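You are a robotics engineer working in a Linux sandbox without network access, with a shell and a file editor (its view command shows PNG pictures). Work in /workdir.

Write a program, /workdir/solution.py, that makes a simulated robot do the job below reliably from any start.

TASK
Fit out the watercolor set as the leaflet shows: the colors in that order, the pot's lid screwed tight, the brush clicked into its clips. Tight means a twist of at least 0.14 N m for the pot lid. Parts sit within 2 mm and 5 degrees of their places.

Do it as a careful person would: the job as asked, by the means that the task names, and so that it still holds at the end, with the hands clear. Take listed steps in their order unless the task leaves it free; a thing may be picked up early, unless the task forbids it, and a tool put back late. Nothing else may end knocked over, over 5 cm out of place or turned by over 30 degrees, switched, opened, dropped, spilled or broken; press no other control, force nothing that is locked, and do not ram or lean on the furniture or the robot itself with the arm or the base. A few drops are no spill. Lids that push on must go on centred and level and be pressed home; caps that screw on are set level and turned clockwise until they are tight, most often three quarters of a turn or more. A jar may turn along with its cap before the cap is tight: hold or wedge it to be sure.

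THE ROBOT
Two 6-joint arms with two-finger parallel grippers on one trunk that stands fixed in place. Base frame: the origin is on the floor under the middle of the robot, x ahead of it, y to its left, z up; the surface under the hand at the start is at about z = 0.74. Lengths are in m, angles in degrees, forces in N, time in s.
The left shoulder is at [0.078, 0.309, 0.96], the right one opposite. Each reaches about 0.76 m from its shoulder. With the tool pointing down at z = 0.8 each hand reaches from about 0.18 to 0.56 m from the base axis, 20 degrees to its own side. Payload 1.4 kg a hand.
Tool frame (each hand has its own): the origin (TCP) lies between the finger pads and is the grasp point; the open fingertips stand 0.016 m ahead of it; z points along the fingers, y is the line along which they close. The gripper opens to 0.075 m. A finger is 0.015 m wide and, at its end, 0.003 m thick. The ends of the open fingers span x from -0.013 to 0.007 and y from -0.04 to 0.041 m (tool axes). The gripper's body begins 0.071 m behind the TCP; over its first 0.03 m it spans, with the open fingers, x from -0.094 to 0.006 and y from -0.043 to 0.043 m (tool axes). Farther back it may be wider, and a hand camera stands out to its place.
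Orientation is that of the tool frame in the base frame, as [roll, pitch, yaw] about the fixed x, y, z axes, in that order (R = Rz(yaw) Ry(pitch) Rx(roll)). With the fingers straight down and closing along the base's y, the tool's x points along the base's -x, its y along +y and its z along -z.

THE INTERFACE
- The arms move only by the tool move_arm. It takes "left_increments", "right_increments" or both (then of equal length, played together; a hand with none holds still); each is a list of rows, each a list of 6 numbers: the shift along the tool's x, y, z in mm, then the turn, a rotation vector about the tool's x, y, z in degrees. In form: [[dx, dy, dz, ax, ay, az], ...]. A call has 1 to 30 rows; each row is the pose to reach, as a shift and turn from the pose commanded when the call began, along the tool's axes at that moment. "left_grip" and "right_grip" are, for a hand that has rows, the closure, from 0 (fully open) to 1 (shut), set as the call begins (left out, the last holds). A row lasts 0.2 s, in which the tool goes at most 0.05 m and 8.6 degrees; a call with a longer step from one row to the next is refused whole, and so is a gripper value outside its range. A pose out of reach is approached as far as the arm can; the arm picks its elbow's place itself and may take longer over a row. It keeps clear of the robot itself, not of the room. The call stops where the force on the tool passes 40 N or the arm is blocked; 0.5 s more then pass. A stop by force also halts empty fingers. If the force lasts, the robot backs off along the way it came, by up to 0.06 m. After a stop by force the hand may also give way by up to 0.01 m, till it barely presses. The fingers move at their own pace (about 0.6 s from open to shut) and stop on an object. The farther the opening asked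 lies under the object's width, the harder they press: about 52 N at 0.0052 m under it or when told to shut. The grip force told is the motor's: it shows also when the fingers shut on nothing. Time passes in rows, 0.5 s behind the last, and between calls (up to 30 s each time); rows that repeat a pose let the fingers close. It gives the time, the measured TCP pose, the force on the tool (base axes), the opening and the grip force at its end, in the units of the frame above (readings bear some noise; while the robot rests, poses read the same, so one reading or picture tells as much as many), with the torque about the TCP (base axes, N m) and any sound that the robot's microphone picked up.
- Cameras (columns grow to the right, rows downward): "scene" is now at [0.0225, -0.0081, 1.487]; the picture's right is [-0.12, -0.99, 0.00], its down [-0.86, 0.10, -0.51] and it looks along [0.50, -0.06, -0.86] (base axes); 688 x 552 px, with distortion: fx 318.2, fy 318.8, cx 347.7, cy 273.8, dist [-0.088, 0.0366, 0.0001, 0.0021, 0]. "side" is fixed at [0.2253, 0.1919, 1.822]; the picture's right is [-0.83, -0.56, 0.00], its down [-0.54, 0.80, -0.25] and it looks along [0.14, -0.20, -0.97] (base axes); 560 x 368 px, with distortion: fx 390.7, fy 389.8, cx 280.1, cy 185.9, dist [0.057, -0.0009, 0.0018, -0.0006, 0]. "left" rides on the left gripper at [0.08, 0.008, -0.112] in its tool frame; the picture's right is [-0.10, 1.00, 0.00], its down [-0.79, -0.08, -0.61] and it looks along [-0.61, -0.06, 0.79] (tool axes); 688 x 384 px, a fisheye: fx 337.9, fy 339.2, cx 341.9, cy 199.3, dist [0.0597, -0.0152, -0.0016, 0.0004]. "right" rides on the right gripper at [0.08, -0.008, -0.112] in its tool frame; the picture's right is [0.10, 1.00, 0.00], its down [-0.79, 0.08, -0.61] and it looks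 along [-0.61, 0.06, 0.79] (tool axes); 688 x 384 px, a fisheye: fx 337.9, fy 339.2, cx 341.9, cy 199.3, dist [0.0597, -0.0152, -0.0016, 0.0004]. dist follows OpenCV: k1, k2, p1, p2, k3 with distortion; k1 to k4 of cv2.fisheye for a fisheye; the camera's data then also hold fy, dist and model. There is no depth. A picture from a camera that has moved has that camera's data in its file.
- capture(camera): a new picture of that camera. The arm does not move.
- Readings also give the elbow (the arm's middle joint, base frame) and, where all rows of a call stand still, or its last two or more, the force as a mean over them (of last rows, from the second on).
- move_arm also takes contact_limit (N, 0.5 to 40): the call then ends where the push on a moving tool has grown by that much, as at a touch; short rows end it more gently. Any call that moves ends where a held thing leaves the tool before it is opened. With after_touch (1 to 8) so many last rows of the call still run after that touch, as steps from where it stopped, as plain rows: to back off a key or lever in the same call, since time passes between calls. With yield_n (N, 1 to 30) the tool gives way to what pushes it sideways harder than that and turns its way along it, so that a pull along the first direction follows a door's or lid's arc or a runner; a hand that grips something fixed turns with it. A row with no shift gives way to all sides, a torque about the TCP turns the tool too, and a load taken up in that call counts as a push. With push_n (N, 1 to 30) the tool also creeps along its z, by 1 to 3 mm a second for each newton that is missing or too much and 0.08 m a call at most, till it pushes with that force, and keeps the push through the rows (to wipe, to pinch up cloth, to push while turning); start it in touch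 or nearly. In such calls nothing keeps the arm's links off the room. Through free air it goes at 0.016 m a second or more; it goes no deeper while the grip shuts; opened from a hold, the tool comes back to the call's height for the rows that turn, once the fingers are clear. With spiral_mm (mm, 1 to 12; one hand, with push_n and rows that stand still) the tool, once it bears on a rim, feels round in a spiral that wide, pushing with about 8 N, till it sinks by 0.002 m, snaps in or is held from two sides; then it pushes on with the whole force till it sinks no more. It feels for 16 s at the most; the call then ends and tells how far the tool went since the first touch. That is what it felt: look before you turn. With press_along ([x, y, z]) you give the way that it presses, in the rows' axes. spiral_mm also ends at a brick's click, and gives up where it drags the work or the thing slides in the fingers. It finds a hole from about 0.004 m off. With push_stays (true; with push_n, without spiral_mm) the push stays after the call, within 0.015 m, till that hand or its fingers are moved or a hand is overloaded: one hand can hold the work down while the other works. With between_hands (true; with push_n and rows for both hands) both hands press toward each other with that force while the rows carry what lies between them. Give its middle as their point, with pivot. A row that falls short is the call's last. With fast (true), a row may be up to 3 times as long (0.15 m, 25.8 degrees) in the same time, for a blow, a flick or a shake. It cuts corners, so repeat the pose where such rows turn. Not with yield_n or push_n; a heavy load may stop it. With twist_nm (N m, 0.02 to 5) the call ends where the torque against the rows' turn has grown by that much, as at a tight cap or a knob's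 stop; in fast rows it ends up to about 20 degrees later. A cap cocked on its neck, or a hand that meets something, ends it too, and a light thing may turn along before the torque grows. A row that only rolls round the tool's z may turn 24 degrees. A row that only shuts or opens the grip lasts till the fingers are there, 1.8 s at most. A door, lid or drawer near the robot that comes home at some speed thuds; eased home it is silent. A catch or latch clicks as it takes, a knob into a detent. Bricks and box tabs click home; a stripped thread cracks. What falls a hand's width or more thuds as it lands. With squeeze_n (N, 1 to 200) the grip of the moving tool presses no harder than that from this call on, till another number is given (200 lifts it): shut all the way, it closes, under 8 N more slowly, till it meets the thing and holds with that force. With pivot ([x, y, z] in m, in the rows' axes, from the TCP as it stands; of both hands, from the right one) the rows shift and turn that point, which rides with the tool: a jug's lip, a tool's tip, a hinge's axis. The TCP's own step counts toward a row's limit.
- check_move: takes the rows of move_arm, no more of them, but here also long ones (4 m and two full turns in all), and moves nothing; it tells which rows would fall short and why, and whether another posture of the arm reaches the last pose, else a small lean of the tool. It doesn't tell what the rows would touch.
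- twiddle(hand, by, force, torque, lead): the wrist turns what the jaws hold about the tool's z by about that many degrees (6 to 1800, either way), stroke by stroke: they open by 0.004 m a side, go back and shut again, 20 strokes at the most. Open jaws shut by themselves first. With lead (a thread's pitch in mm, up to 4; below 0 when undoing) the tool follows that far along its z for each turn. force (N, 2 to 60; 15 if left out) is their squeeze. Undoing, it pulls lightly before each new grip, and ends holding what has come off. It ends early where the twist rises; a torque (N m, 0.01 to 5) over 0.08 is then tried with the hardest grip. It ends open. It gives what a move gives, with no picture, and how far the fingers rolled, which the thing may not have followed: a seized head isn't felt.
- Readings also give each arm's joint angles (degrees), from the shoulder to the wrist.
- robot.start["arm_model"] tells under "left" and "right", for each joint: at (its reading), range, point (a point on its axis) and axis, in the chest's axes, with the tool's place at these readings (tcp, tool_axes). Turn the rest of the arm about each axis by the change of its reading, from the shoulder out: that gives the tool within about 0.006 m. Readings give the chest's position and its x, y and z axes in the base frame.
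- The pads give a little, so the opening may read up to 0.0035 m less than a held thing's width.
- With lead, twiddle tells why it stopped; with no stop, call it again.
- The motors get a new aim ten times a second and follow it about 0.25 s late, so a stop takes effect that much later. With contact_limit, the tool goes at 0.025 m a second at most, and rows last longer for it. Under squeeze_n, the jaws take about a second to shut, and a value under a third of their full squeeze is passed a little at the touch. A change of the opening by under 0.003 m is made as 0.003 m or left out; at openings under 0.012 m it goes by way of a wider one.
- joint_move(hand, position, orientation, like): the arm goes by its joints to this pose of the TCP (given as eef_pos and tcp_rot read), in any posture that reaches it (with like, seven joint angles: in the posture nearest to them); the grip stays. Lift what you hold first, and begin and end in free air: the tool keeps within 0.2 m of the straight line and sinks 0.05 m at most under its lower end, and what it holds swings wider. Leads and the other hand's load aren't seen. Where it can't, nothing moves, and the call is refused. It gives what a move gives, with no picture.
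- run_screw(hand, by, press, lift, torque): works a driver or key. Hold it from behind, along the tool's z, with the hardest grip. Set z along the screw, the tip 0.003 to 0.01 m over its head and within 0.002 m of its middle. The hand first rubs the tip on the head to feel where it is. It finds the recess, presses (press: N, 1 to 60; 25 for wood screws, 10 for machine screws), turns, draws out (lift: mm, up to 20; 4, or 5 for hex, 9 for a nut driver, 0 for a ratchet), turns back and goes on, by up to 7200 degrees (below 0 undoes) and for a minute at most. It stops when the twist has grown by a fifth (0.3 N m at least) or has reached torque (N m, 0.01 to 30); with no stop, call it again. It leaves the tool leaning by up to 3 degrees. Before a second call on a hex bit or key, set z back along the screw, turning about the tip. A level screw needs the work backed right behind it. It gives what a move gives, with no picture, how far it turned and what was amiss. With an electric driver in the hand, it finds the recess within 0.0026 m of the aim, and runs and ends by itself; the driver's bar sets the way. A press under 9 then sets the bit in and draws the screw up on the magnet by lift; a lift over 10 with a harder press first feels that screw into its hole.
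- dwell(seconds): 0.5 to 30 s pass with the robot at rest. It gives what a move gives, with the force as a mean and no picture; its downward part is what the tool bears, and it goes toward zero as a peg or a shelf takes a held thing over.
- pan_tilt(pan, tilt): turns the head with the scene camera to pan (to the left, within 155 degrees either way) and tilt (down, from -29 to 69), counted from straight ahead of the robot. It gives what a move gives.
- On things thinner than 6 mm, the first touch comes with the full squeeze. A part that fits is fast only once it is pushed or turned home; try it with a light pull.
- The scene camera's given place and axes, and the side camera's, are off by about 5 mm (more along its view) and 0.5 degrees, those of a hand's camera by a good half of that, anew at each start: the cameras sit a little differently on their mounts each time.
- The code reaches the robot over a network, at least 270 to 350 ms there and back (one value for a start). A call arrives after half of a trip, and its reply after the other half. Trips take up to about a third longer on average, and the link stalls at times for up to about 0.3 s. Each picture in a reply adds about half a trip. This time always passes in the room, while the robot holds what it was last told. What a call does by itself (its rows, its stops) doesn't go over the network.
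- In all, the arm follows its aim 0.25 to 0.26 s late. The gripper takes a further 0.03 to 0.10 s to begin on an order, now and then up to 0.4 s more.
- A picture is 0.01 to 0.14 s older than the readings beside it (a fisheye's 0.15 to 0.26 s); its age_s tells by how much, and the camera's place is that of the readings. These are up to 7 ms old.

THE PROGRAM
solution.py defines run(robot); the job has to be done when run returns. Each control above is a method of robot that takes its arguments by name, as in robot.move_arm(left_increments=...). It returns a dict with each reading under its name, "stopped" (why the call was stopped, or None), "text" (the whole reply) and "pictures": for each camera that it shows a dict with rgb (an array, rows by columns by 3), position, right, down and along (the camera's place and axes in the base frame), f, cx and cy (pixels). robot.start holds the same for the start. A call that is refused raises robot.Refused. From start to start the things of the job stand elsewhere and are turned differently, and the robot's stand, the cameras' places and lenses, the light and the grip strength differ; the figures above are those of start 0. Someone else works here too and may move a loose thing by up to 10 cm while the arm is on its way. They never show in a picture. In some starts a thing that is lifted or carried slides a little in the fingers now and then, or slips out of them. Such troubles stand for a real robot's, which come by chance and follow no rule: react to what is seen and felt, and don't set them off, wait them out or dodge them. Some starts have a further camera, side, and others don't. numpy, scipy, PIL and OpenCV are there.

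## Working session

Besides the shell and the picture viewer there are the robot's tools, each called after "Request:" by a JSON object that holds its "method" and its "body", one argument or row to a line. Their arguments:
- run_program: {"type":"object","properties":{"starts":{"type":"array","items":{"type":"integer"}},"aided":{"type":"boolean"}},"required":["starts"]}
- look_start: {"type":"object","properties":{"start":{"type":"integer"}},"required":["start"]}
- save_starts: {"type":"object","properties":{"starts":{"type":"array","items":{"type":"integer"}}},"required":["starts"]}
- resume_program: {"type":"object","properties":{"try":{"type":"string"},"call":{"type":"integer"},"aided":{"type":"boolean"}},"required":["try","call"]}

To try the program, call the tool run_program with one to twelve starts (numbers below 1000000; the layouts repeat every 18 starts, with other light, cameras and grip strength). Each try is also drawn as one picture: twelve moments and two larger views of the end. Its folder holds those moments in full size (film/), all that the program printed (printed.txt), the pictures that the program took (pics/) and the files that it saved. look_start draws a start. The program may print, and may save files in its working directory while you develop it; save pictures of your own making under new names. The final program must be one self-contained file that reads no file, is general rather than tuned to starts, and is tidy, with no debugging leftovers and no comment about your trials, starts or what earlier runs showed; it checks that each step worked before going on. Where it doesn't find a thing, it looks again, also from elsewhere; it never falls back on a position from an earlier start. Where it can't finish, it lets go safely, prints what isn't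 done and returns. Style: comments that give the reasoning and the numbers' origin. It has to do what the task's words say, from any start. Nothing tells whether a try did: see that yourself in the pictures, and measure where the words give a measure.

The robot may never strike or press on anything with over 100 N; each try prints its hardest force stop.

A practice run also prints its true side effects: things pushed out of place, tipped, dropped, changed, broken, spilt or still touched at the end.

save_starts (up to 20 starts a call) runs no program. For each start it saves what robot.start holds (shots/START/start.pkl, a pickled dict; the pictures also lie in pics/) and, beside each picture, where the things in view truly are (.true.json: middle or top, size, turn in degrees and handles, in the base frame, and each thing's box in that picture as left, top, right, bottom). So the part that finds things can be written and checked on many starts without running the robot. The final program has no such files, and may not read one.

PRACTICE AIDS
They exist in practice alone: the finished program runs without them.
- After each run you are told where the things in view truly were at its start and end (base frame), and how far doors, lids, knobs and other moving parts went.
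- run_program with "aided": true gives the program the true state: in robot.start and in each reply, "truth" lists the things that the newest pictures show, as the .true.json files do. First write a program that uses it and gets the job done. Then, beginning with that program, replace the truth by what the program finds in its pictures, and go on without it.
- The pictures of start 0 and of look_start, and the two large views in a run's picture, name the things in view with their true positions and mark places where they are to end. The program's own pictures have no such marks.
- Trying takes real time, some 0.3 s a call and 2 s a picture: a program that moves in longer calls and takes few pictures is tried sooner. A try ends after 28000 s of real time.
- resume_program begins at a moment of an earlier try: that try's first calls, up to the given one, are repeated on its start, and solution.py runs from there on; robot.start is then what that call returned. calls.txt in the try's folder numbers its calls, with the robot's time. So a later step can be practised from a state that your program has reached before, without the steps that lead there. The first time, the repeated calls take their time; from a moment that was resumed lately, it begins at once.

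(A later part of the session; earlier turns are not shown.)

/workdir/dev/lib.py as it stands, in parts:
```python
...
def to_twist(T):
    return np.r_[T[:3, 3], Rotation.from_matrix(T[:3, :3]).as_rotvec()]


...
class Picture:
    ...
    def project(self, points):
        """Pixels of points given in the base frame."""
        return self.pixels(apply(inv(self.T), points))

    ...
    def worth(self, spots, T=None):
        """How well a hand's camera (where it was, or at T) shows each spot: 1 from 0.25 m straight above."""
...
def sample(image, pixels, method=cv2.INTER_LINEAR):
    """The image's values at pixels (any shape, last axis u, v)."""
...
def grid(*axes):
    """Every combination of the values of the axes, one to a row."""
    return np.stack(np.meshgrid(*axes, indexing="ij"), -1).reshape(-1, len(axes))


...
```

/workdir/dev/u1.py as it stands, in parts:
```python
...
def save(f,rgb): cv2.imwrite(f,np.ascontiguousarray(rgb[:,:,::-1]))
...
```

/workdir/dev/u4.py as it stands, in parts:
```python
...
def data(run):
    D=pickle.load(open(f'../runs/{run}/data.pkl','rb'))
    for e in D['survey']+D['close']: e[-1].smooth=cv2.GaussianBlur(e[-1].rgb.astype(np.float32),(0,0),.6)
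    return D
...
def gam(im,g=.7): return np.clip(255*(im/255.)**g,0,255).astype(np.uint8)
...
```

```bash
cd /workdir && cat src/p6_arm.py src/p7_terrain.py src/p8_bench.py solution.py
```

```text
# ----------------------------------------------------------------------------
# An arm: where it truly is, and how to get it somewhere in spite of soft joints
# ----------------------------------------------------------------------------

class Arm:
    """Poses given to an arm are true poses of the hand (the frame of its fingers) in the base frame.
    q is what the joints read, aim what they were last told."""

    # Measured on the joints, in degrees: how far they trail their aim through friction, how far the
    # link trails the motor through play, and how far it bends for each N m of its own weight.
    FRICTION = rad([0.2, 0.85, 0.5, 0.55, 0.55, 0.42])
    PLAY = rad([0.15, 0.03, 0, 0, 0.06, 0.04])
    BENDING = rad([0, 0, 0, 0.5, 0.7, 0])
    # How far off the arm's foot, its joints' zeros and the fingers' seat may be.
    DOUBT = np.r_[sigmas((15, 10, 4), (0.3, 0.4, 1.0)), rad([0.5, 0.4, 0.5, 2.5, 2.5, 2.5]), sigmas((0.6, 0.5, 1.2), 0.15)]
    # Under its own weight the whole arm leans back and the shoulder gives.
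    USUAL = np.r_[0, 0, -2 * MM, rad([0, -0.7, 0]), rad([0, 0.7, 0, 0, 0, 0]), -1.4 * MM, 0, -1.8 * MM, 0, 0, 0]

    def __init__(self, robot, name):
        self.robot, self.name, self.side = robot, name, SIDE[name]
        self.kin = Kinematics(robot.start["arm_model"][name], np.array(robot.start["chest position"]))
        # The camera's pose in the hand's frame, as the robot's data give it until the fingers are seen.
        u, _, v = np.linalg.svd([[-0.0977 * self.side, -0.787, -0.6092],
                                 [0.9952, -0.0772 * self.side, -0.0599 * self.side], [0, -0.6121, 0.7907]])
        self.lens = pose(u @ v, (0.08, 0.008 * self.side, -0.1123))
        self.errors = self.USUAL
        self.way = np.zeros(6)      # the direction in which each joint last moved
        self.q = None
        self.note(robot.start)
        self.aim = self.q
        self.sound = ""

    # -- where the hand is

    def note(self, reply):
        R = Rotation.from_euler("xyz", reply[self.name + "_tcp_rot"], degrees=True).as_matrix()
        q = self.kin.inverse(pose(R, reply[self.name + "_eef_pos"]))
        if np.isnan(q).any():
            q = rad(np.delete(reply[self.name + "_joint angles"], 2))
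        if self.q is not None:
            self.way = np.clip(self.way + (q - self.q) / rad(0.15), -1, 1)
        self.q, self.opening = q, reply[self.name + "_opening"]

    def flex(self, q, way, errors):
        """What the links' true angles have over the readings."""
        frames = self.kin.frames(q)
        weight = apply(frames[-1], (-0.044, 0, -0.1))        # the gripper's kilogram
        torque = np.zeros(np.shape(q))
        for joint, axis in ((3, 1), (4, 2)):
            lever = weight - frames[joint][..., :3, 3] + 0.4 * (frames[4] - frames[joint])[..., :3, 3]
            torque[..., joint] = (np.cross(lever, -9.81 * UP) * frames[joint][..., :3, axis]).sum(-1)
        return errors[6:12] - self.PLAY * way + self.BENDING * torque * self.kin.sign

    def hand_at(self, q, way=0, errors=None):
        errors = self.errors if errors is None else errors
        foot = about(self.kin.foot, from_twist(errors[:6]))
        return foot @ self.kin.forward(q + self.flex(q, way, errors)) @ from_twist(errors[12:])

    @property
    def hand(self):
        return self.hand_at(self.q, self.way)

    def joints_for(self, hand):
        """The readings at which the hand is at a pose (or at each of many); NaN if out of reach."""
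        foot = about(self.kin.foot, from_twist(self.errors[:6]))
        links = self.kin.inverse(inv(foot) @ hand @ inv(from_twist(self.errors[12:])))
        return links - self.flex(links - self.errors[6:12], 0, self.errors)

    def calibrate(self, sightings):
        """Fits the errors to (readings, ways, camera's pose, its covariance) from several postures.
        Returns what is left of each, in standard deviations."""
        q, way, seen, spread = (np.array(column) for column in zip(*sightings))
        whiten = np.linalg.cholesky(inv(2 * spread + np.diag(sigmas(0.45, 0.1) ** 2)))

        def left_over(x):
            twists = [to_twist(T) for T in inv(seen) @ self.hand_at(q, way, self.USUAL + x * self.DOUBT) @ self.lens]
            return np.einsum("nij,ni->nj", whiten, twists)

        x = least_squares(lambda x: np.r_[left_over(x).ravel(), x], np.zeros(18), loss="soft_l1", f_scale=2).x
        self.errors = self.USUAL + x * self.DOUBT
        return np.sqrt((left_over(x) ** 2).mean(1))

    def look(self):
        """A picture from the hand's camera. It is up to 0.26 s old, so the arm must have come to rest."""
        picture = Picture(self.robot.capture(camera=self.name)["pictures"][self.name])
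        picture.T = self.hand @ self.lens
        picture.robot = [(inv(self.lens) @ shift(0, side * self.opening / 2, 0), solid)
                         for side, solids in FINGER_SOLIDS.items() for solid in solids]
        picture.border[292:, 150:540] = 1
        return picture

    # -- moving

    def send(self, aims, opening=None, **options):
        """Plays joint aims as rows. Rows count from the last aim, so that is tracked here."""
        aims = np.array(aims)
        for part in np.array_split(aims, (len(aims) - 1) // 20 + 1):
            steps = inv(self.kin.forward(self.aim)) @ self.kin.forward(part)
            options[self.name + "_increments"] = [(to_twist(T) / sigmas(1, 1)).tolist() for T in steps]
            if opening is not None:
                options[self.name + "_grip"] = float(np.clip(1 - opening / 0.075, 0, 1))
            reply = self.robot.move_arm(**options)
            self.aim = part[-1]
            self.note(reply)
            self.reply = reply
            if reply["stopped"] or any("out of reach" in key for key in reply):
                print(self.name, "stopped:", reply["stopped"], [key for key in reply if "out of reach" in key])
                self.aim = self.q
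                raise Trouble("the arm was stopped")
        return reply

    def rows(self, aims, pace=1.0):
        """Fills a path of joint aims out to rows of at most pace times 35 mm and 7 degrees, which
        start and end gently."""
        corners = np.vstack([self.aim, aims])
        places = np.linspace(0, len(corners) - 1, 12 * len(corners))
        fine = np.stack([np.interp(places, np.arange(len(corners)), column) for column in corners.T], 1)
        T = self.kin.forward(fine)
        steps = np.array([to_twist(step) for step in inv(T[:-1]) @ T[1:]])
        effort = np.maximum(np.linalg.norm(steps[:, :3], axis=1) / 0.035, np.linalg.norm(steps[:, 3:], axis=1) / rad(7))
        effort = np.r_[0, np.cumsum(np.maximum(effort, 1e-6))] / pace
        count = int(np.ceil(effort[-1] + 1.5))
        speed = np.minimum(1, 0.35 * np.minimum(np.arange(1, count + 1), np.arange(count, 0, -1)))
        speed = speed if speed.sum() >= effort[-1] else np.r_[speed[:count // 2], 1, speed[count // 2:]]
        marks = np.cumsum(speed) / speed.sum() * effort[-1]
        return np.stack([np.interp(marks, effort, column) for column in fine.T], 1)

    def leads(self, path):
        """Aims that bring the joints along a path: each runs ahead by its friction and play."""
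        aims, last, lead = [], self.q, self.aim - self.q
        for q in path:
            moves = np.abs(q - last) > rad(0.04)
            lead = np.where(moves, (0.85 * self.FRICTION + self.PLAY) * np.sign(q - last), lead)
            aims.append(q + lead)
            last = np.where(moves, q, last)
        return np.array(aims)

    def swing(self, path, pace=1.0, **options):
        """Along a path of joint angles, through free air."""
        path = np.array(path)
        return self.send(self.rows(np.vstack([path[:-1], self.leads(path)[-1]]), pace), **options)

    def glide(self, target, step=8 * MM, **options):
        """In a straight line to a pose, slowing toward the end."""
        start = self.hand
        twist = to_twist(inv(start) @ target)
        count = int(max(np.linalg.norm(twist[:3]) / step, np.linalg.norm(twist[3:]) / rad(3))) + 2
        shares = np.sin(np.arange(1, count + 1) / count * np.pi / 2)
        path = self.joints_for(np.array([start @ from_twist(share * twist) for share in shares]))
        if (self.kin.room(path) < -3).any():
            raise Trouble("out of reach")
        return self.send(self.leads(path), **options)

    def grip(self, opening, **options):
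        return self.send([self.aim], opening, **options)

    def restart(self, q):
        """Goes to a posture by the robot's own joint move, which makes the aim known for certain."""
        T = self.kin.forward(q)
        self.note(self.robot.joint_move(hand=self.name, position=T[:3, 3].tolist(),
                                        orientation=Rotation.from_matrix(T[:3, :3]).as_euler("xyz", degrees=True).tolist()))
        self.aim = q
# ----------------------------------------------------------------------------
# What is in the way
# ----------------------------------------------------------------------------

def hand_points(opening, side):
    """Points on the fingertips, and points on the rest of the gripper and its camera."""
    tips, body = [], []
    for z in (15.85, 13, 10, 6, 2, -3, -9, -16, -25, -37, -50, -62):
        back, thickness = (np.interp(-z, -FINGER[:, 0], FINGER[:, k]) for k in (1, 2))
        half = opening / MM / 2 + np.array([0, thickness])
        across = np.linspace(back, 7, 5 if z > -20 else 7)
        (tips if z > -20 else body).append(grid(across, np.r_[half, -half], [z]))
    body.append(grid(np.linspace(-94, 6, 7), np.linspace(-56, 56, 8), [-71, -101]))
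    body.append(grid([-80, -44, -8], [-36, 0, 36], [-135, -170]))
    body.append(np.array([88, 8 * side, -122]) + apply(ry(-37.7), grid(*[[-14, 0, 14]] * 3)))
    body.append(grid([20, 40, 60], [0], [-125]))
    return np.vstack(tips) * MM, np.vstack(body) * MM


class Terrain:
    """The height of whatever stands on each spot of the table."""

    CELL = 2 * MM
    XS, YS = np.arange(0.0, 1.0, CELL), np.arange(-0.8, 0.8, CELL)

    def __init__(self, heights=None):
        self.heights = np.full((len(self.XS), len(self.YS)), TABLE, np.float32) if heights is None else heights.copy()
        self.grown = {}

    def cells(self, points):
        return (points[..., :2] - (self.XS[0], self.YS[0])) / self.CELL

    def add(self, T, solids):
        for solid in solids:
            corners = apply(T, solid.corners)
            mask = np.zeros(self.heights.shape, np.uint8)
            cv2.fillConvexPoly(mask, cv2.convexHull(np.round(self.cells(corners)[:, ::-1] * 8).astype(np.int32)), 1, shift=3)
            self.heights[mask > 0] = np.maximum(self.heights[mask > 0], corners[:, 2].max())
        self.grown = {}
        return self

    def under(self, points, margin):
        """The greatest height within margin of each point."""
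        size = 2 * int(round(margin / self.CELL)) + 1
        if size not in self.grown:
            self.grown[size] = cv2.dilate(self.heights, cv2.getStructuringElement(cv2.MORPH_ELLIPSE, (size, size)))
        i, j = np.moveaxis(np.round(self.cells(np.nan_to_num(points))).astype(int), -1, 0)
        return self.grown[size][np.clip(i, 0, len(self.XS) - 1), np.clip(j, 0, len(self.YS) - 1)]

    def clearance(self, poses, points, margin):
        """How high the points, carried by each pose, stay over everything within margin."""
        placed = apply(poses, points)
        return (placed[..., 2] - self.under(placed, margin)).min(-1)


def furnishings(picture):
    """The leaflet, the wall and the shirts: large patches in the head's picture that are neither green
    nor wood. Seen from above and the front, each such patch covers the thing's foot."""
    terrain = Terrain()
    spots = grid(Terrain.XS, Terrain.YS, [TABLE])
    plan = tones(sample(picture.smooth, picture.project(spots))).reshape(len(Terrain.XS), -1, 3)
    plan = plan - np.median(plan[plan[..., 0] < np.percentile(plan[..., 0], 10)], 0)
    yellow = (plan[..., 0] > 0.15) & (plan[..., 1] > 0.5)
    green = cv2.morphologyEx((plan[..., 0] < 0.07).astype(np.uint8), cv2.MORPH_OPEN, np.ones((15, 15), np.uint8))
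    _, patches, stats, _ = cv2.connectedComponentsWithStats(green * (plan[..., 2] > -0.9))
    large = np.isin(patches, 1 + np.flatnonzero(stats[1:, cv2.CC_STAT_AREA] > 0.1 * stats[1:, cv2.CC_STAT_AREA].max()))
    top = cv2.fillConvexPoly(np.zeros_like(green), cv2.convexHull(cv2.findNonZero(large.astype(np.uint8))), 1)
    pale = (plan[..., 0] > 0.08) & (plan[..., 1] < 0.02) & (Terrain.XS[:, None] > 0.55) & (top > 0)
    for mask, height in ((yellow, 0.07), (pale, 0.35)):
        thick = cv2.morphologyEx(mask.astype(np.uint8), cv2.MORPH_OPEN, np.ones((3, 3), np.uint8))
        outlines, _ = cv2.findContours(thick, cv2.RETR_EXTERNAL, cv2.CHAIN_APPROX_SIMPLE)
        filled = cv2.drawContours(np.zeros_like(thick), outlines, -1, 1, -1)
        filled = cv2.morphologyEx(filled, cv2.MORPH_CLOSE, np.ones((9, 9), np.uint8))
        large = cv2.morphologyEx(filled, cv2.MORPH_OPEN, cv2.getStructuringElement(cv2.MORPH_ELLIPSE, (31, 31)))
        terrain.heights[large > 0] = TABLE + height
    return terrain


def clear_of_robot(poses, points):
    """How far the points stay from the robot's own platform, mast and shoulders."""
    x, y, z = np.moveaxis(apply(poses, points), -1, 0)
    return np.min([np.maximum(x - 0.17, z - 0.86), np.hypot(x, y) - 0.09, np.hypot(x - 0.06, np.abs(y) - 0.3) - 0.07], 0).min(-1)


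def route(arm, goal, terrain, load=None, height=12 * MM):
    """A path of joint angles from where the arm is to a pose, lifted as far as it takes to keep
    the hand and its load that height over everything on the way. None if there is none."""
    points = np.vstack([*hand_points(arm.opening, arm.side), *([] if load is None else [load])])
    ends = np.array([arm.hand, goal])
    allowed = np.minimum(terrain.clearance(ends, points, 8 * MM) - MM, height)
    for lift in (0, 0.015, 0.03, 0.05, 0.08, 0.12, 0.17):
        level = ends[:, 2, 3].min() + lift
        over = shifts(np.maximum(level - ends[:, 2, 3], 0)[:, None] * UP) @ ends
        down = arm.joints_for(shifts(np.linspace(1, 0, 4)[:, None] * (over[1] - goal)[:3, 3]) @ goal)
        up = arm.joints_for(shifts(np.linspace(0, 1, 4)[:, None] * (over[0] - ends[0])[:3, 3]) @ ends[0])
        across = up[-1] + np.linspace(0, 1, 40)[:, None] * (down[0] - up[-1])
        if np.isnan(across).any() or arm.kin.room(down).min() < -3:
            continue
        poses = arm.hand_at(across)
        # Close to either end the hand may be as low as it is there.
        away = np.array([np.linalg.norm(apply(poses, points) - apply(T, points), axis=-1).max(-1) for T in over])
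        needed = np.minimum(height, (allowed[:, None] + np.maximum(away - 4 * MM, 0)).min(0))
        if (terrain.clearance(poses, points, 8 * MM) >= needed).all() and clear_of_robot(poses, points).min() > -0.01:
            return np.vstack([up[1:], across[4:-1:5], down])
    return None
# ----------------------------------------------------------------------------
# The bench: what is known about the scene, and looking at it
# ----------------------------------------------------------------------------

class Bench:
    def __init__(self, robot):
        self.robot = robot
        self.arms = [Arm(robot, name) for name in SIDE]
        self.block = None
        self.fixed = Terrain()
        self.parts = []
        self.busy = None            # the arm that is out over the table
        self.pictures = []

    def terrain(self, without=None):
        terrain = Terrain(self.fixed.heights).add(self.block, BLOCK.solids)
        for part in self.parts:
            if part is not without and part.T is not None:
                terrain.add(part.T, part.shape.solids)
        return terrain

    def unexplored(self):
        """The terrain while the loose things aren't known: none is taller than the pot on a board."""
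        return Terrain(np.maximum(self.fixed.heights, TABLE + 0.06))

    @staticmethod
    def rest_pose(arm):
        return hand_pose((0.22, 0.5 * arm.side, 0.97), 50 * arm.side)

    def travel(self, arm, goal, terrain, load=None, **options):
        """Brings an arm to a pose, once the other is out of its way."""
        if self.busy not in (None, arm):
            self.park(self.busy)
        self.busy = arm
        path = route(arm, goal, terrain, load)
        if path is None:
            raise Trouble("no way there")
        arm.swing(path, **options)

    def park(self, arm):
        self.travel(arm, self.rest_pose(arm), self.terrain() if self.parts else self.unexplored())
        arm.restart(arm.q)
        self.busy = None

    @staticmethod
    def airy(arm, poses, terrain):
        """Those of the poses that the arm can take with room to spare, and their joint angles."""
        poses = poses[arm.kin.room(arm.joints_for(poses)) > 6]
        points = np.vstack(hand_points(0.075, arm.side))
        poses = poses[(terrain.clearance(poses, points, 25 * MM) > 15 * MM) & (clear_of_robot(poses, points) > 0.02)]
        return poses, arm.joints_for(poses)

    def viewpoints(self, arm, target, terrain, distances, pitches):
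        """Poses from which the target shows clear of the fingers, and their joint angles."""
        yaw, pitch, distance = grid(np.arange(-180, 180, 15), pitches, distances).T
        poses = hand_pose((0, 0, 0), yaw, pitch)
        cameras = poses @ arm.lens
        sight = cameras[:, :3, :3] @ unit(np.array([0, -0.25, 1]))
        poses[:, :3, 3] = target - distance[:, None] * sight - cameras[:, :3, 3]
        return self.airy(arm, poses, terrain)

    def survey(self, arm, spots, count, terrain, pictures):
        """Adds to the pictures those that best show what they leave unseen of the spots."""
        x, y, z, yaw, pitch = grid(np.arange(0.22, 0.7, 0.045), np.arange(-0.1, 0.5, 0.05) * arm.side, (0.86, 0.92),
                                   np.arange(-150, 151, 30), (-20, 0, 20)).T
        poses, q = self.airy(arm, shifts(np.c_[x, y, z]) @ hand_pose((0, 0, 0), yaw, pitch), terrain)
        sample_view = pictures[-1]
        worth = np.array([sample_view.worth(spots, T @ arm.lens) for T in poses])
        seen, chosen = sum(picture.worth(spots) for picture in pictures), []
        for _ in range(count):
            chosen.append(np.exp(-seen - worth).sum(1).argmin())
            seen = seen + worth[chosen[-1]]
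            worth[np.linalg.norm(poses[:, :3, 3] - poses[chosen[-1], :3, 3], axis=1) < 0.04] = 0
        while chosen:
            nearest = min(chosen, key=lambda i: np.abs(q[i] - arm.q).max())
            chosen.remove(nearest)
            self.travel(arm, poses[nearest], terrain)
            pictures.append(arm.look())

    def calibrate(self, arm):
        """Looks at the block from postures as unlike as can be, to learn where the hand truly is."""
        terrain = self.unexplored()
        poses, q = self.viewpoints(arm, self.block[:3, 3], terrain, (0.21, 0.25, 0.29, 0.33), (-15, 0, 10, 20, 30, 40))
        chosen = [np.abs(q - np.median(q, 0)).sum(1).argmin()]
        while len(chosen) < min(8, len(q)):
            chosen.append(np.linalg.norm((q[:, None] - q[chosen]) * (2, 2, 2, 2, 2, 1), axis=-1).min(1).argmax())
        sightings = []
        for i in chosen[:1] + sorted(chosen[1:], key=lambda i: q[i, 5]):
            self.travel(arm, poses[i], terrain, opening=0.075)
            picture = arm.look()
            if not sightings:
                arm.lens = lens_from_fingers(arm.lens, [(picture, arm.opening)])
            fit = block_in_view(picture, self.block, 8 if len(sightings) < 1 else 4)
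            if fit.support > 0.55 and fit.seen > 100:
                seen = inv(picture.T) @ fit.T
                sightings.append((arm.q, arm.way, self.block @ inv(seen), adjoint(seen) @ fit.spread @ adjoint(seen).T))
                left_over = arm.calibrate(sightings)
                picture.T = sightings[-1][2]
                self.pictures.append(picture)
        return len(sightings) >= 5 and np.sort(left_over)[-2] < 2.5

    def set_up(self):
        for arm in self.arms:
            arm.restart(arm.joints_for(self.rest_pose(arm)))
        self.robot.pan_tilt(pan=0, tilt=58)
        scene = Picture(self.robot.capture(camera="scene")["pictures"]["scene"])
        self.block = block_in_scene(scene).T
        self.fixed = furnishings(scene)
import sys; sys.path.insert(0,'/workdir/dev')
from lib import *
from kin0 import Log
import pickle
def run(robot):
    robot=Log(robot); b=Bench(robot); b.set_up()
    truth=robot.capture(camera='scene')['truth']
    def keep(p):
        p=copy(p); p.smooth=None; p.__dict__.pop('grain',None); p.__dict__.pop('open_view',None); return p
    ok=[]
    for arm in b.arms:
        ok.append(b.calibrate(arm)); ter=b.unexplored()
        spots=grid(np.arange(.2,.73,.03),np.arange(-.03,.49,.03)*arm.side,[TABLE]); spots=spots[b.fixed.under(spots,0)<TABLE+.01]
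        b.survey(arm,spots,6,ter,b.pictures)
    tall=grid(Terrain.XS,Terrain.YS,[0])[b.fixed.heights.ravel()>1.0]; tall=tall[abs(tall[:,1])<.45]; near=tall[tall[:,0]<tall[:,0].min()+.05]
    c=near[near[:,1].argmin()]+[.0,.07,.81]
    P,q=b.viewpoints(arm,c,Terrain(np.maximum(b.fixed.heights,.785)),(.16,.19,.22,.26,.3),(20,30,40,50)); leaf=[]
    if len(P):
        cam=(P@arm.lens)[:,:3,3]; b.travel(arm,P[(np.linalg.norm(cam-c,axis=1)+.003*angle_between(cam-c,np.array([-1,0,.5]))).argmin()],ter); leaf=[(c,keep(arm.look()))]
    b.park(arm); print(ok)
    scene=Picture(robot.capture(camera='scene')['pictures']['scene'])
    pickle.dump(dict(truth=truth,survey=[('',keep(p)) for p in b.pictures],close=leaf,block=b.block,fixed=b.fixed.heights,scene=keep(scene),arms=[(a.errors,a.lens) for a in b.arms]),open('data.pkl','wb'))
```

```bash
cd /workdir; cat dev/kin0.py dev/u1.py dev/u2.py dev/u4.py dev/u10.py dev/mont.py; ls runs runs/008_start20 shots/0 shots/0/pics
```

```text
import numpy as np, pickle, time, os
from scipy.spatial.transform import Rotation as Rot
def rz(a): return Rot.from_euler('z',a,degrees=True).as_matrix()
def ry(a): return Rot.from_euler('y',a,degrees=True).as_matrix()
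def rx(a): return Rot.from_euler('x',a,degrees=True).as_matrix()
def pose(R,p):
    T=np.eye(4); T[:3,:3]=R; T[:3,3]=p; return T
DOWN=np.diag([-1.,1,-1])
class Kin:
    def __init__(s,m,chest):
        k=[0,1,3,4,5,6]
        s.at=np.radians(np.array(m['at'])[k]); s.rng=np.radians(np.array(m['range'])[k])
        s.pt=np.array(m['point'])[k]+chest; s.ax=np.array(m['axis'])[k]; s.ax/=np.linalg.norm(s.ax,axis=1)[:,None]
        u,_,v=np.linalg.svd(np.array(m['tool_axes']).T)
        s.T0=pose(u@v,np.array(m['tcp'])+chest)
    def fk(s,q,jac=False):
        T=np.eye(4); A=[];P=[]
        for i in range(6):
            A.append(T[:3,:3]@s.ax[i]); P.append(T[:3,:3]@s.pt[i]+T[:3,3])
            R=Rot.from_rotvec(s.ax[i]*(q[i]-s.at[i])).as_matrix()
            T=T@pose(R,s.pt[i]-R@s.pt[i])
        T=T@s.T0
        if not jac: return T
        A=np.array(A);P=np.array(P)
        return T,np.vstack([np.cross(A,T[:3,3]-P).T,A.T]),A,P
    def ik(s,Tg,q0):
        q=q0.copy()
        for it in range(60):
            T,J,_,_=s.fk(q,True)
            e=np.r_[Tg[:3,3]-T[:3,3],Rot.from_matrix(Tg[:3,:3]@T[:3,:3].T).as_rotvec()]
            if np.abs(e).max()<1e-6: break
            d=np.linalg.solve(J.T@J+1e-6*np.eye(6),J.T@e)
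            d*=min(1,0.4/np.abs(d).max())
            q=np.clip(q+d,s.rng[:,0]+0.02,s.rng[:,1]-0.02)
        return q,np.abs(e).max()<1e-4
def rpy(R): return Rot.from_matrix(R).as_euler('xyz',degrees=True).tolist()
def Tread(r,h): return pose(Rot.from_euler('xyz',r[h+'_tcp_rot'],degrees=True).as_matrix(),r[h+'_eef_pos'])
def qread(r,h): return np.radians(np.array(r[h+'_joint angles'])[[0,1,3,4,5,6]])
class Log:
    def __init__(s,robot):
        s.r=robot; s.start=robot.start; s.Refused=robot.Refused; s.f=open('log.pkl','wb'); s.n=0
        pickle.dump(('start',{},robot.start),s.f); s.f.flush()
    def __getattr__(s,name):
        def f(**kw):
            s.n+=1
            r=getattr(s.r,name)(**kw)
            rr=dict(r); rr['pictures']={k:{a:b for a,b in v.items() if a!='rgb'} for k,v in r['pictures'].items()}; rr['n']=s.n
            pickle.dump((name,kw,rr),s.f); s.f.flush()
            return r
        return f
def readlog(d):
    out=[]
    with open(d+'/log.pkl','rb') as f:
        while True:
            try: out.append(pickle.load(f))
            except EOFError: return out
def shots(d):
    """list of (call number, camera name, cam dict with file, last reading)"""
    import glob
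    fs=sorted([f for f in glob.glob(d+'/pics/*.png') if not os.path.basename(f).startswith('000_')],key=lambda f:int(os.path.basename(f).split('_')[0]))
    L=readlog(d); out=[]; last=L[0][2]; i=0
    for name,kw,r in L[1:]:
        if name=='capture':
            c=dict(r['pictures'][kw['camera']]); c['file']=fs[i]; i+=1
            assert kw['camera'] in c['file']
            out.append((r['n'],kw['camera'],c,last,r.get('truth')))
        elif 'clock' in r: last=r
    return out
from lib import *
import kin0,pickle,time
np.set_printoptions(precision=2,suppress=True,linewidth=200)
U=np.r_[[1e3]*3,[57.3]*3]
def mount(h):
    s=SIDE[h]
    R=np.array([[-.0977*s,-.787,-.6092],[.9952,-.0772*s,-.0599*s],[0,-.6121,.7907]])
    u,_,v=np.linalg.svd(R); return pose(u@v,(.08,.008*s,-.1123))
def load(c,h,opening):
    c=dict(c); c['rgb']=cv2.imread(c['file'])[:,:,::-1].copy(); p=Picture(c)
    if h in SIDE:
        Y=inv(mount(h))
        p.robot=[(Y@shift(0,s*opening/2,0),so) for s in(-1,1) for so in FINGER_SOLIDS[s]]
    return p
def overlay(p,shape,T,sc=2,im=None,screens=(),col=(255,0,255)):
    if im is None: im=cv2.resize(p.rgb,None,fx=sc,fy=sc,interpolation=cv2.INTER_CUBIC)
    pts,px,nn,con,w=find_edges(shape,T,p,2,screens)
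    for u,ww in zip(p.project(apply(T,pts)),w):
        cv2.circle(im,tuple(np.round(((u+.5)*sc-.5)*16).astype(int).tolist()),12,col if ww>.5 else (0,255,255),-1,cv2.LINE_AA,4)
    return im
def save(f,rgb): cv2.imwrite(f,np.ascontiguousarray(rgb[:,:,::-1]))
if __name__=='__main__':
    S=[s for s in kin0.shots('../runs/005_start8') if s[1]!='scene' and abs(s[3][s[1]+'_eef_pos'][1])>.42]
    ims=[]
    for n,h,c,rd,tr in (S[0],S[3],S[5],S[8]):
        p=load(c,h,rd[h+'_opening']); im=np.clip(255*(p.rgb/255.)**.6,0,255).astype(np.uint8); im[~p.open_view()]+=np.array([0,0,40],np.uint8); ims.append(im)
    save('../tmp/a.png',np.vstack([np.hstack(ims[:2]),np.hstack(ims[2:])]))
from u1 import *
import json,glob
def things(st):
    th={}
    for f in glob.glob(f'../shots/{st}/pics/*.true.json'):
        for t in json.load(open(f))['things']: th[(t['name'],tuple(t['centre']))]=t
    return list(th.values())
def chroma(v):
    l=np.log(v+3.); return np.stack([l[...,0]-l[...,1],l[...,1]-l[...,2],l.mean(-1)],-1)
if __name__=='__main__':
  ims=[]
  for st in range(18):
    s=pickle.load(open(f'../shots/{st}/start.pkl','rb')); p=Picture(s['pictures']['scene']); th=things(st)
    G=grid(np.arange(.9,.1,-.004),np.arange(.6,-.6,-.004)); o=sample(p.smooth,p.project(np.c_[G,0*G[:,0]+.745])).reshape(200,-1,3)
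    ims.append(o.astype(np.uint8)); c=chroma(o).reshape(-1,3); green=np.median(c[c[:,0]<-.12],0); out=[green]
    for nm in('block','board'):
        b=[t for t in th if nm in t['name']]
        if not b: continue
        b=b[0]; T=shift(*b['centre'][:2],.75)@rz(b['yaw']); v=chroma(sample(p.smooth,p.project(apply(T,grid(np.linspace(-.08,.08,12),np.linspace(-.06,.06,12),[0])))))
        out.append(np.median(v,0)-green)
    print(st,*out,s['head pan, tilt'],p.T[:3,3])
  save('../tmp/a.png',np.vstack([np.hstack(ims[i:i+6]) for i in(0,6,12)]))
from u2 import *
def data(run):
    D=pickle.load(open(f'../runs/{run}/data.pkl','rb'))
    for e in D['survey']+D['close']: e[-1].smooth=cv2.GaussianBlur(e[-1].rgb.astype(np.float32),(0,0),.6)
    return D
def crop(p,c,half=70,sc=3,im=None):
    u=np.round(p.project(np.array(c,float)[None])[0]).astype(int)
    if im is None: im=cv2.resize(p.rgb,None,fx=sc,fy=sc,interpolation=cv2.INTER_CUBIC)
    im=cv2.copyMakeBorder(im,*[half*sc]*4,0); u=np.clip(u,0,[687,383])
    return im[u[1]*sc:(u[1]+2*half)*sc,u[0]*sc:(u[0]+2*half)*sc]
def gam(im,g=.7): return np.clip(255*(im/255.)**g,0,255).astype(np.uint8)
if __name__=='__main__':
    D=data('007_start8')
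    rows=[]
    for nm in('cake','pot','lid','dish'):
        C=[e for e in D['close'] if e[0]==nm]; half={'cake':50,'pot':75,'lid':75,'dish':75}[nm]
        rows.append(np.hstack([gam(crop(p,c,half,300//2//half)) for _,c,p in C]))
    save('../tmp/a.png',np.vstack(rows))
from u4 import *
class FakeRobot:
    def __init__(s,start): s.start=start
import glob
ims=[]
for d in sorted(glob.glob('../runs/00[78]_*')):
    L=kin0.readlog(d); S=kin0.shots(d); b=Bench(FakeRobot(L[0][2])); sc=load(S[0][2],'scene',0)
    b.block=block_in_scene(sc).T; b.fixed=furnishings(sc); out=[]
    for arm in b.arms:
        arm.note(L[2][2]); ter=b.unexplored(); P,q=b.viewpoints(arm,b.block[:3,3],ter,(0.21, 0.25, 0.29, 0.33), (-15, 0, 10, 20, 30, 40))
        out.append((len(P),sum(route(arm,T,ter) is None for T in P[::3]),np.degrees(np.ptp(q,axis=0)).round()))
    print(d[8:],out)
    o=sample(sc.smooth,sc.project(grid(Terrain.XS,Terrain.YS,[TABLE]))).reshape(500,-1,3); o[...,0]+=120*(b.fixed.heights>1); o[...,2]+=120*(abs(b.fixed.heights-.81)<.01)
    ims.append(np.clip(o,0,255).astype(np.uint8)[::-3,::-3])
D=data('008_start13'); c,p=D['close'][0]
u=np.round(p.project(c[None])[0]).astype(int)
def back(x,y): return np.array([u[0]+130-(x-1066)/533*260,u[1]+130-(y-650)/533*260])-.5
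def norm(uv): return cv2.fisheye.undistortPoints(np.array(uv,float).reshape(-1,1,2),p.K,p.dist).reshape(-1,2)
H=cv2.getPerspectiveTransform(np.float32([(-105,80),(105,80),(105,-80),(-105,-80)]),norm([back(1288,889),back(1457,905),back(1443,1039),back(1269,1020)]).astype(np.float32))
P=grid(np.arange(100,-100,-.4),np.arange(-125,125,.25))[:,::-1]; n=cv2.perspectiveTransform(P[None],H)[0]
im=gam(np.clip(sample(p.smooth,p.pixels(np.c_[n,np.ones(len(n))]),cv2.INTER_CUBIC),0,255).reshape(500,1000,3)); im[::5,20::40]=(0,0,255)
top=np.vstack([np.hstack(ims[:6]),np.hstack(ims[6:])]); save('../tmp/a.png',np.vstack([top,cv2.copyMakeBorder(im,0,0,0,top.shape[1]-1000,0)]))
import sys,cv2,glob,numpy as np
# mont.py run out cols scale n1 n2 ...
d,out,cols,sc=sys.argv[1],sys.argv[2],int(sys.argv[3]),float(sys.argv[4])
from kin0 import shots
S=shots(d); ims=[]
for n in sys.argv[5:]:
    crop=None
    if ':' in n: n,c=n.split(':'); crop=list(map(int,c.split(',')))
    f=[s[2]['file'] for s in S if s[0]==int(n)][0]
    im=cv2.imread(f)
    if crop: im=im[crop[1]:crop[3],crop[0]:crop[2]]
    im=cv2.resize(im,None,fx=sc,fy=sc,interpolation=cv2.INTER_CUBIC if sc>1 else cv2.INTER_AREA)
    cv2.putText(im,n,(4,20),0,0.7,(0,0,255),2); ims.append(im)
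H=max(i.shape[0] for i in ims);W=max(i.shape[1] for i in ims)
ims=[cv2.copyMakeBorder(i,0,H-i.shape[0],0,W-i.shape[1],0) for i in ims]
while len(ims)%cols: ims.append(ims[0]*0)
cv2.imwrite(out,np.vstack([np.hstack(ims[i:i+cols]) for i in range(0,len(ims),cols)]))
runs:
002_start6
003_start0
004_start8
005_start11
005_start4
005_start5
005_start8
006_start5
007_start4
007_start8
008_start1
008_start12
008_start13
008_start16
008_start18
008_start20
008_start25
008_start33
008_start6
008_start9

runs/008_start20:
calls.txt
data.pkl
film
film.png
log.pkl
pics
printed.txt
solution.py

shots/0:
pics
start.pkl

shots/0/pics:
000_left.json
000_left.png
000_left.true.json
000_right.json
000_right.png
000_right.true.json
000_scene.json
000_scene.png
000_scene.true.json
000_side.json
000_side.png
000_side.true.json
```

View /workdir/start0/pics/000_scene.png

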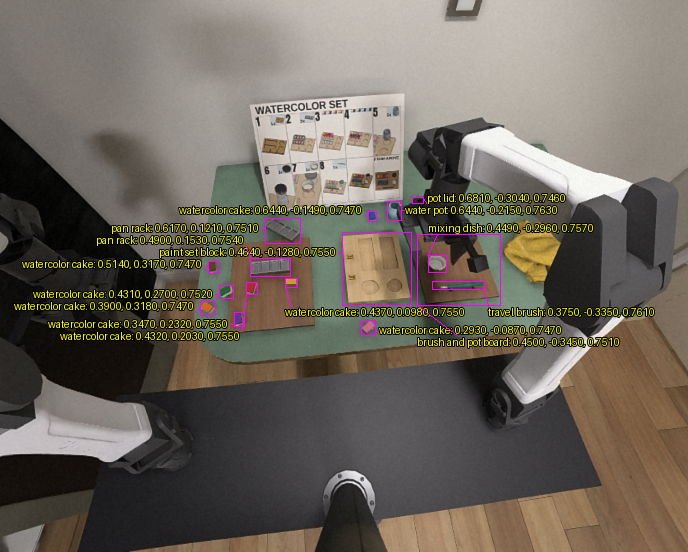

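```bash
cd /workdir/dev && cat > v1.py <<'E'
from u4 import *
import sys
def mosaic(D,z,cell=.001):
    xs,ys=np.arange(.85,.12,-cell),np.arange(.55,-.55,-cell)
    G=grid(xs,ys,[z]); acc=np.zeros((len(G),3)); W=np.zeros(len(G))
    for _,p in D['survey']:
        w=p.worth(G)**4; v=sample(p.smooth,p.project(G)); acc+=w[:,None]*v; W+=w
    return (acc/(W[:,None]+1e-9)).reshape(len(xs),-1,3).astype(np.uint8)
if __name__=='__main__':
    ims=[]
    for r in sys.argv[1:]:
        D=data(r); ims.append(gam(mosaic(D,.753)))
        print(r,len(D['survey']),to_twist(D['block'])*U)
        for t in D['truth']: print('  ',t['name'],t['centre'],t['size'],t.get('yaw'),t.get('tilt'),t.get('foot_top_z'))
    save('../tmp/a.png',np.vstack(ims))
E
python v1.py 008_start6 008_start9
```

```text
008_start6 28 [517.27 -60.88 739.92   0.01   0.02  -6.29]
   paint set block [0.516, -0.053, 0.755] [0.21, 0.16, 0.03] -6.0 0 [0.74, 0.769]
   pan rack [0.493, 0.198, 0.754] [0.106, 0.038, 0.013] -91.0 0 [0.748, 0.761]
   pan rack [0.561, 0.318, 0.753] [0.106, 0.038, 0.013] 15.0 11 [0.74, 0.765]
   watercolor cake [0.418, 0.15, 0.755] [0.019, 0.03, 0.014] 24.0 0 [0.748, 0.762]
   watercolor cake [0.574, 0.122, 0.755] [0.019, 0.03, 0.014] 141.0 0 [0.748, 0.762]
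   watercolor cake [0.419, 0.225, 0.755] [0.019, 0.03, 0.014] -88.0 0 [0.748, 0.762]
   watercolor cake [0.594, 0.194, 0.753] [0.019, 0.03, 0.014] -150.0 27 [0.74, 0.766]
   watercolor cake [0.314, -0.023, 0.747] [0.019, 0.03, 0.014] 165.0 0 [0.74, 0.754]
   watercolor cake [0.621, 0.069, 0.747] [0.019, 0.03, 0.014] -91.0 0 [0.74, 0.754]
   watercolor cake [0.465, 0.317, 0.751] [0.019, 0.03, 0.014] -93.0 34 [0.74, 0.762]
   watercolor cake [0.482, 0.067, 0.749] [0.019, 0.03, 0.014] -97.0 90 [0.74, 0.759]
   water pot [0.271, -0.151, 0.763] [0.038, 0.038, 0.046] 152.0 0 [0.74, 0.786]
   mixing dish [0.466, -0.31, 0.757] [0.048, 0.048, 0.019] -83.0 0 [0.748, 0.767]
   pot lid [0.64, -0.256, 0.746] [0.043, 0.043, 0.013] -126.0 0 [0.74, 0.753]
   travel brush [0.353, -0.288, 0.761] [0.14, 0.01, 0.01] -88.0 7 [0.755, 0.766]Traceback (most recent call last):
  File "/workdir/dev/v1.py", line 14, in <module>
    for t in D['truth']: print('  ',t['name'],t['centre'],t['size'],t.get('yaw'),t.get('tilt'),t.get('foot_top_z'))
                                                          ~^^^^^^^^
KeyError: 'size'
```

View /workdir/tmp/a.png

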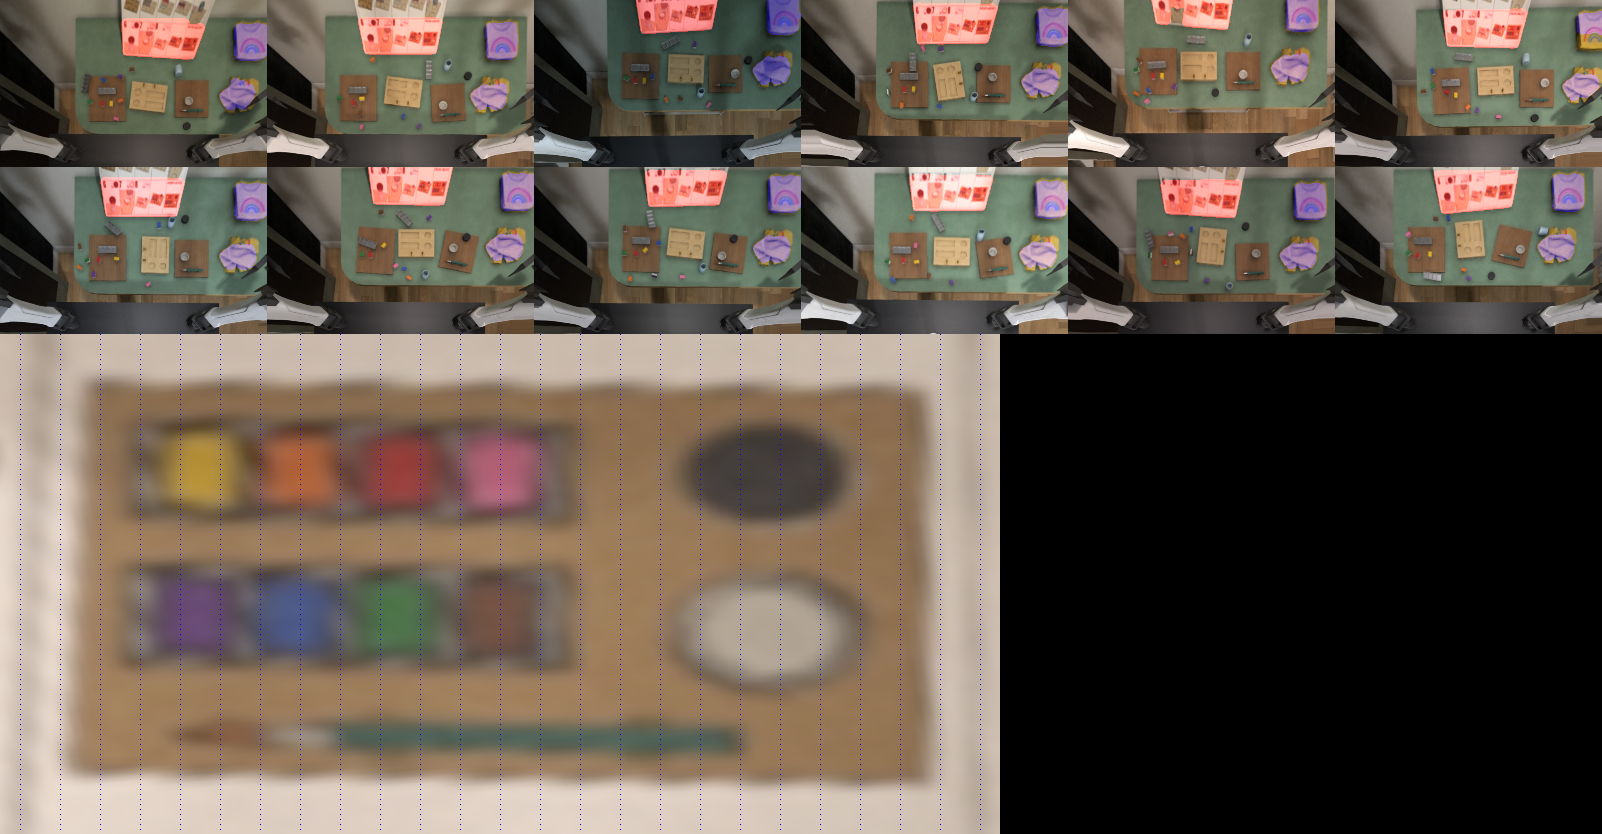

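```bash
cd /workdir/dev && sed -i "s/t\['size'\]/t.get('size')/" v1.py && sed -i "s/for t in D\['truth'\]: print.*/print([(t['name'],t['centre'],t.get('size')) for t in D['truth'] if 'board' in t['name'] or 'size' not in t])/" v1.py && python v1.py 008_start6 008_start9
```

```text
008_start6 28 [517.27 -60.88 739.92   0.01   0.02  -6.29]
[('yellow t-shirt', [0.472, -0.573, 0.762], None)]
008_start9 28 [ 556.97   -9.49  740.08    0.04   -0.02 -174.95]
[('yellow t-shirt', [0.522, -0.523, 0.762], None)]
```

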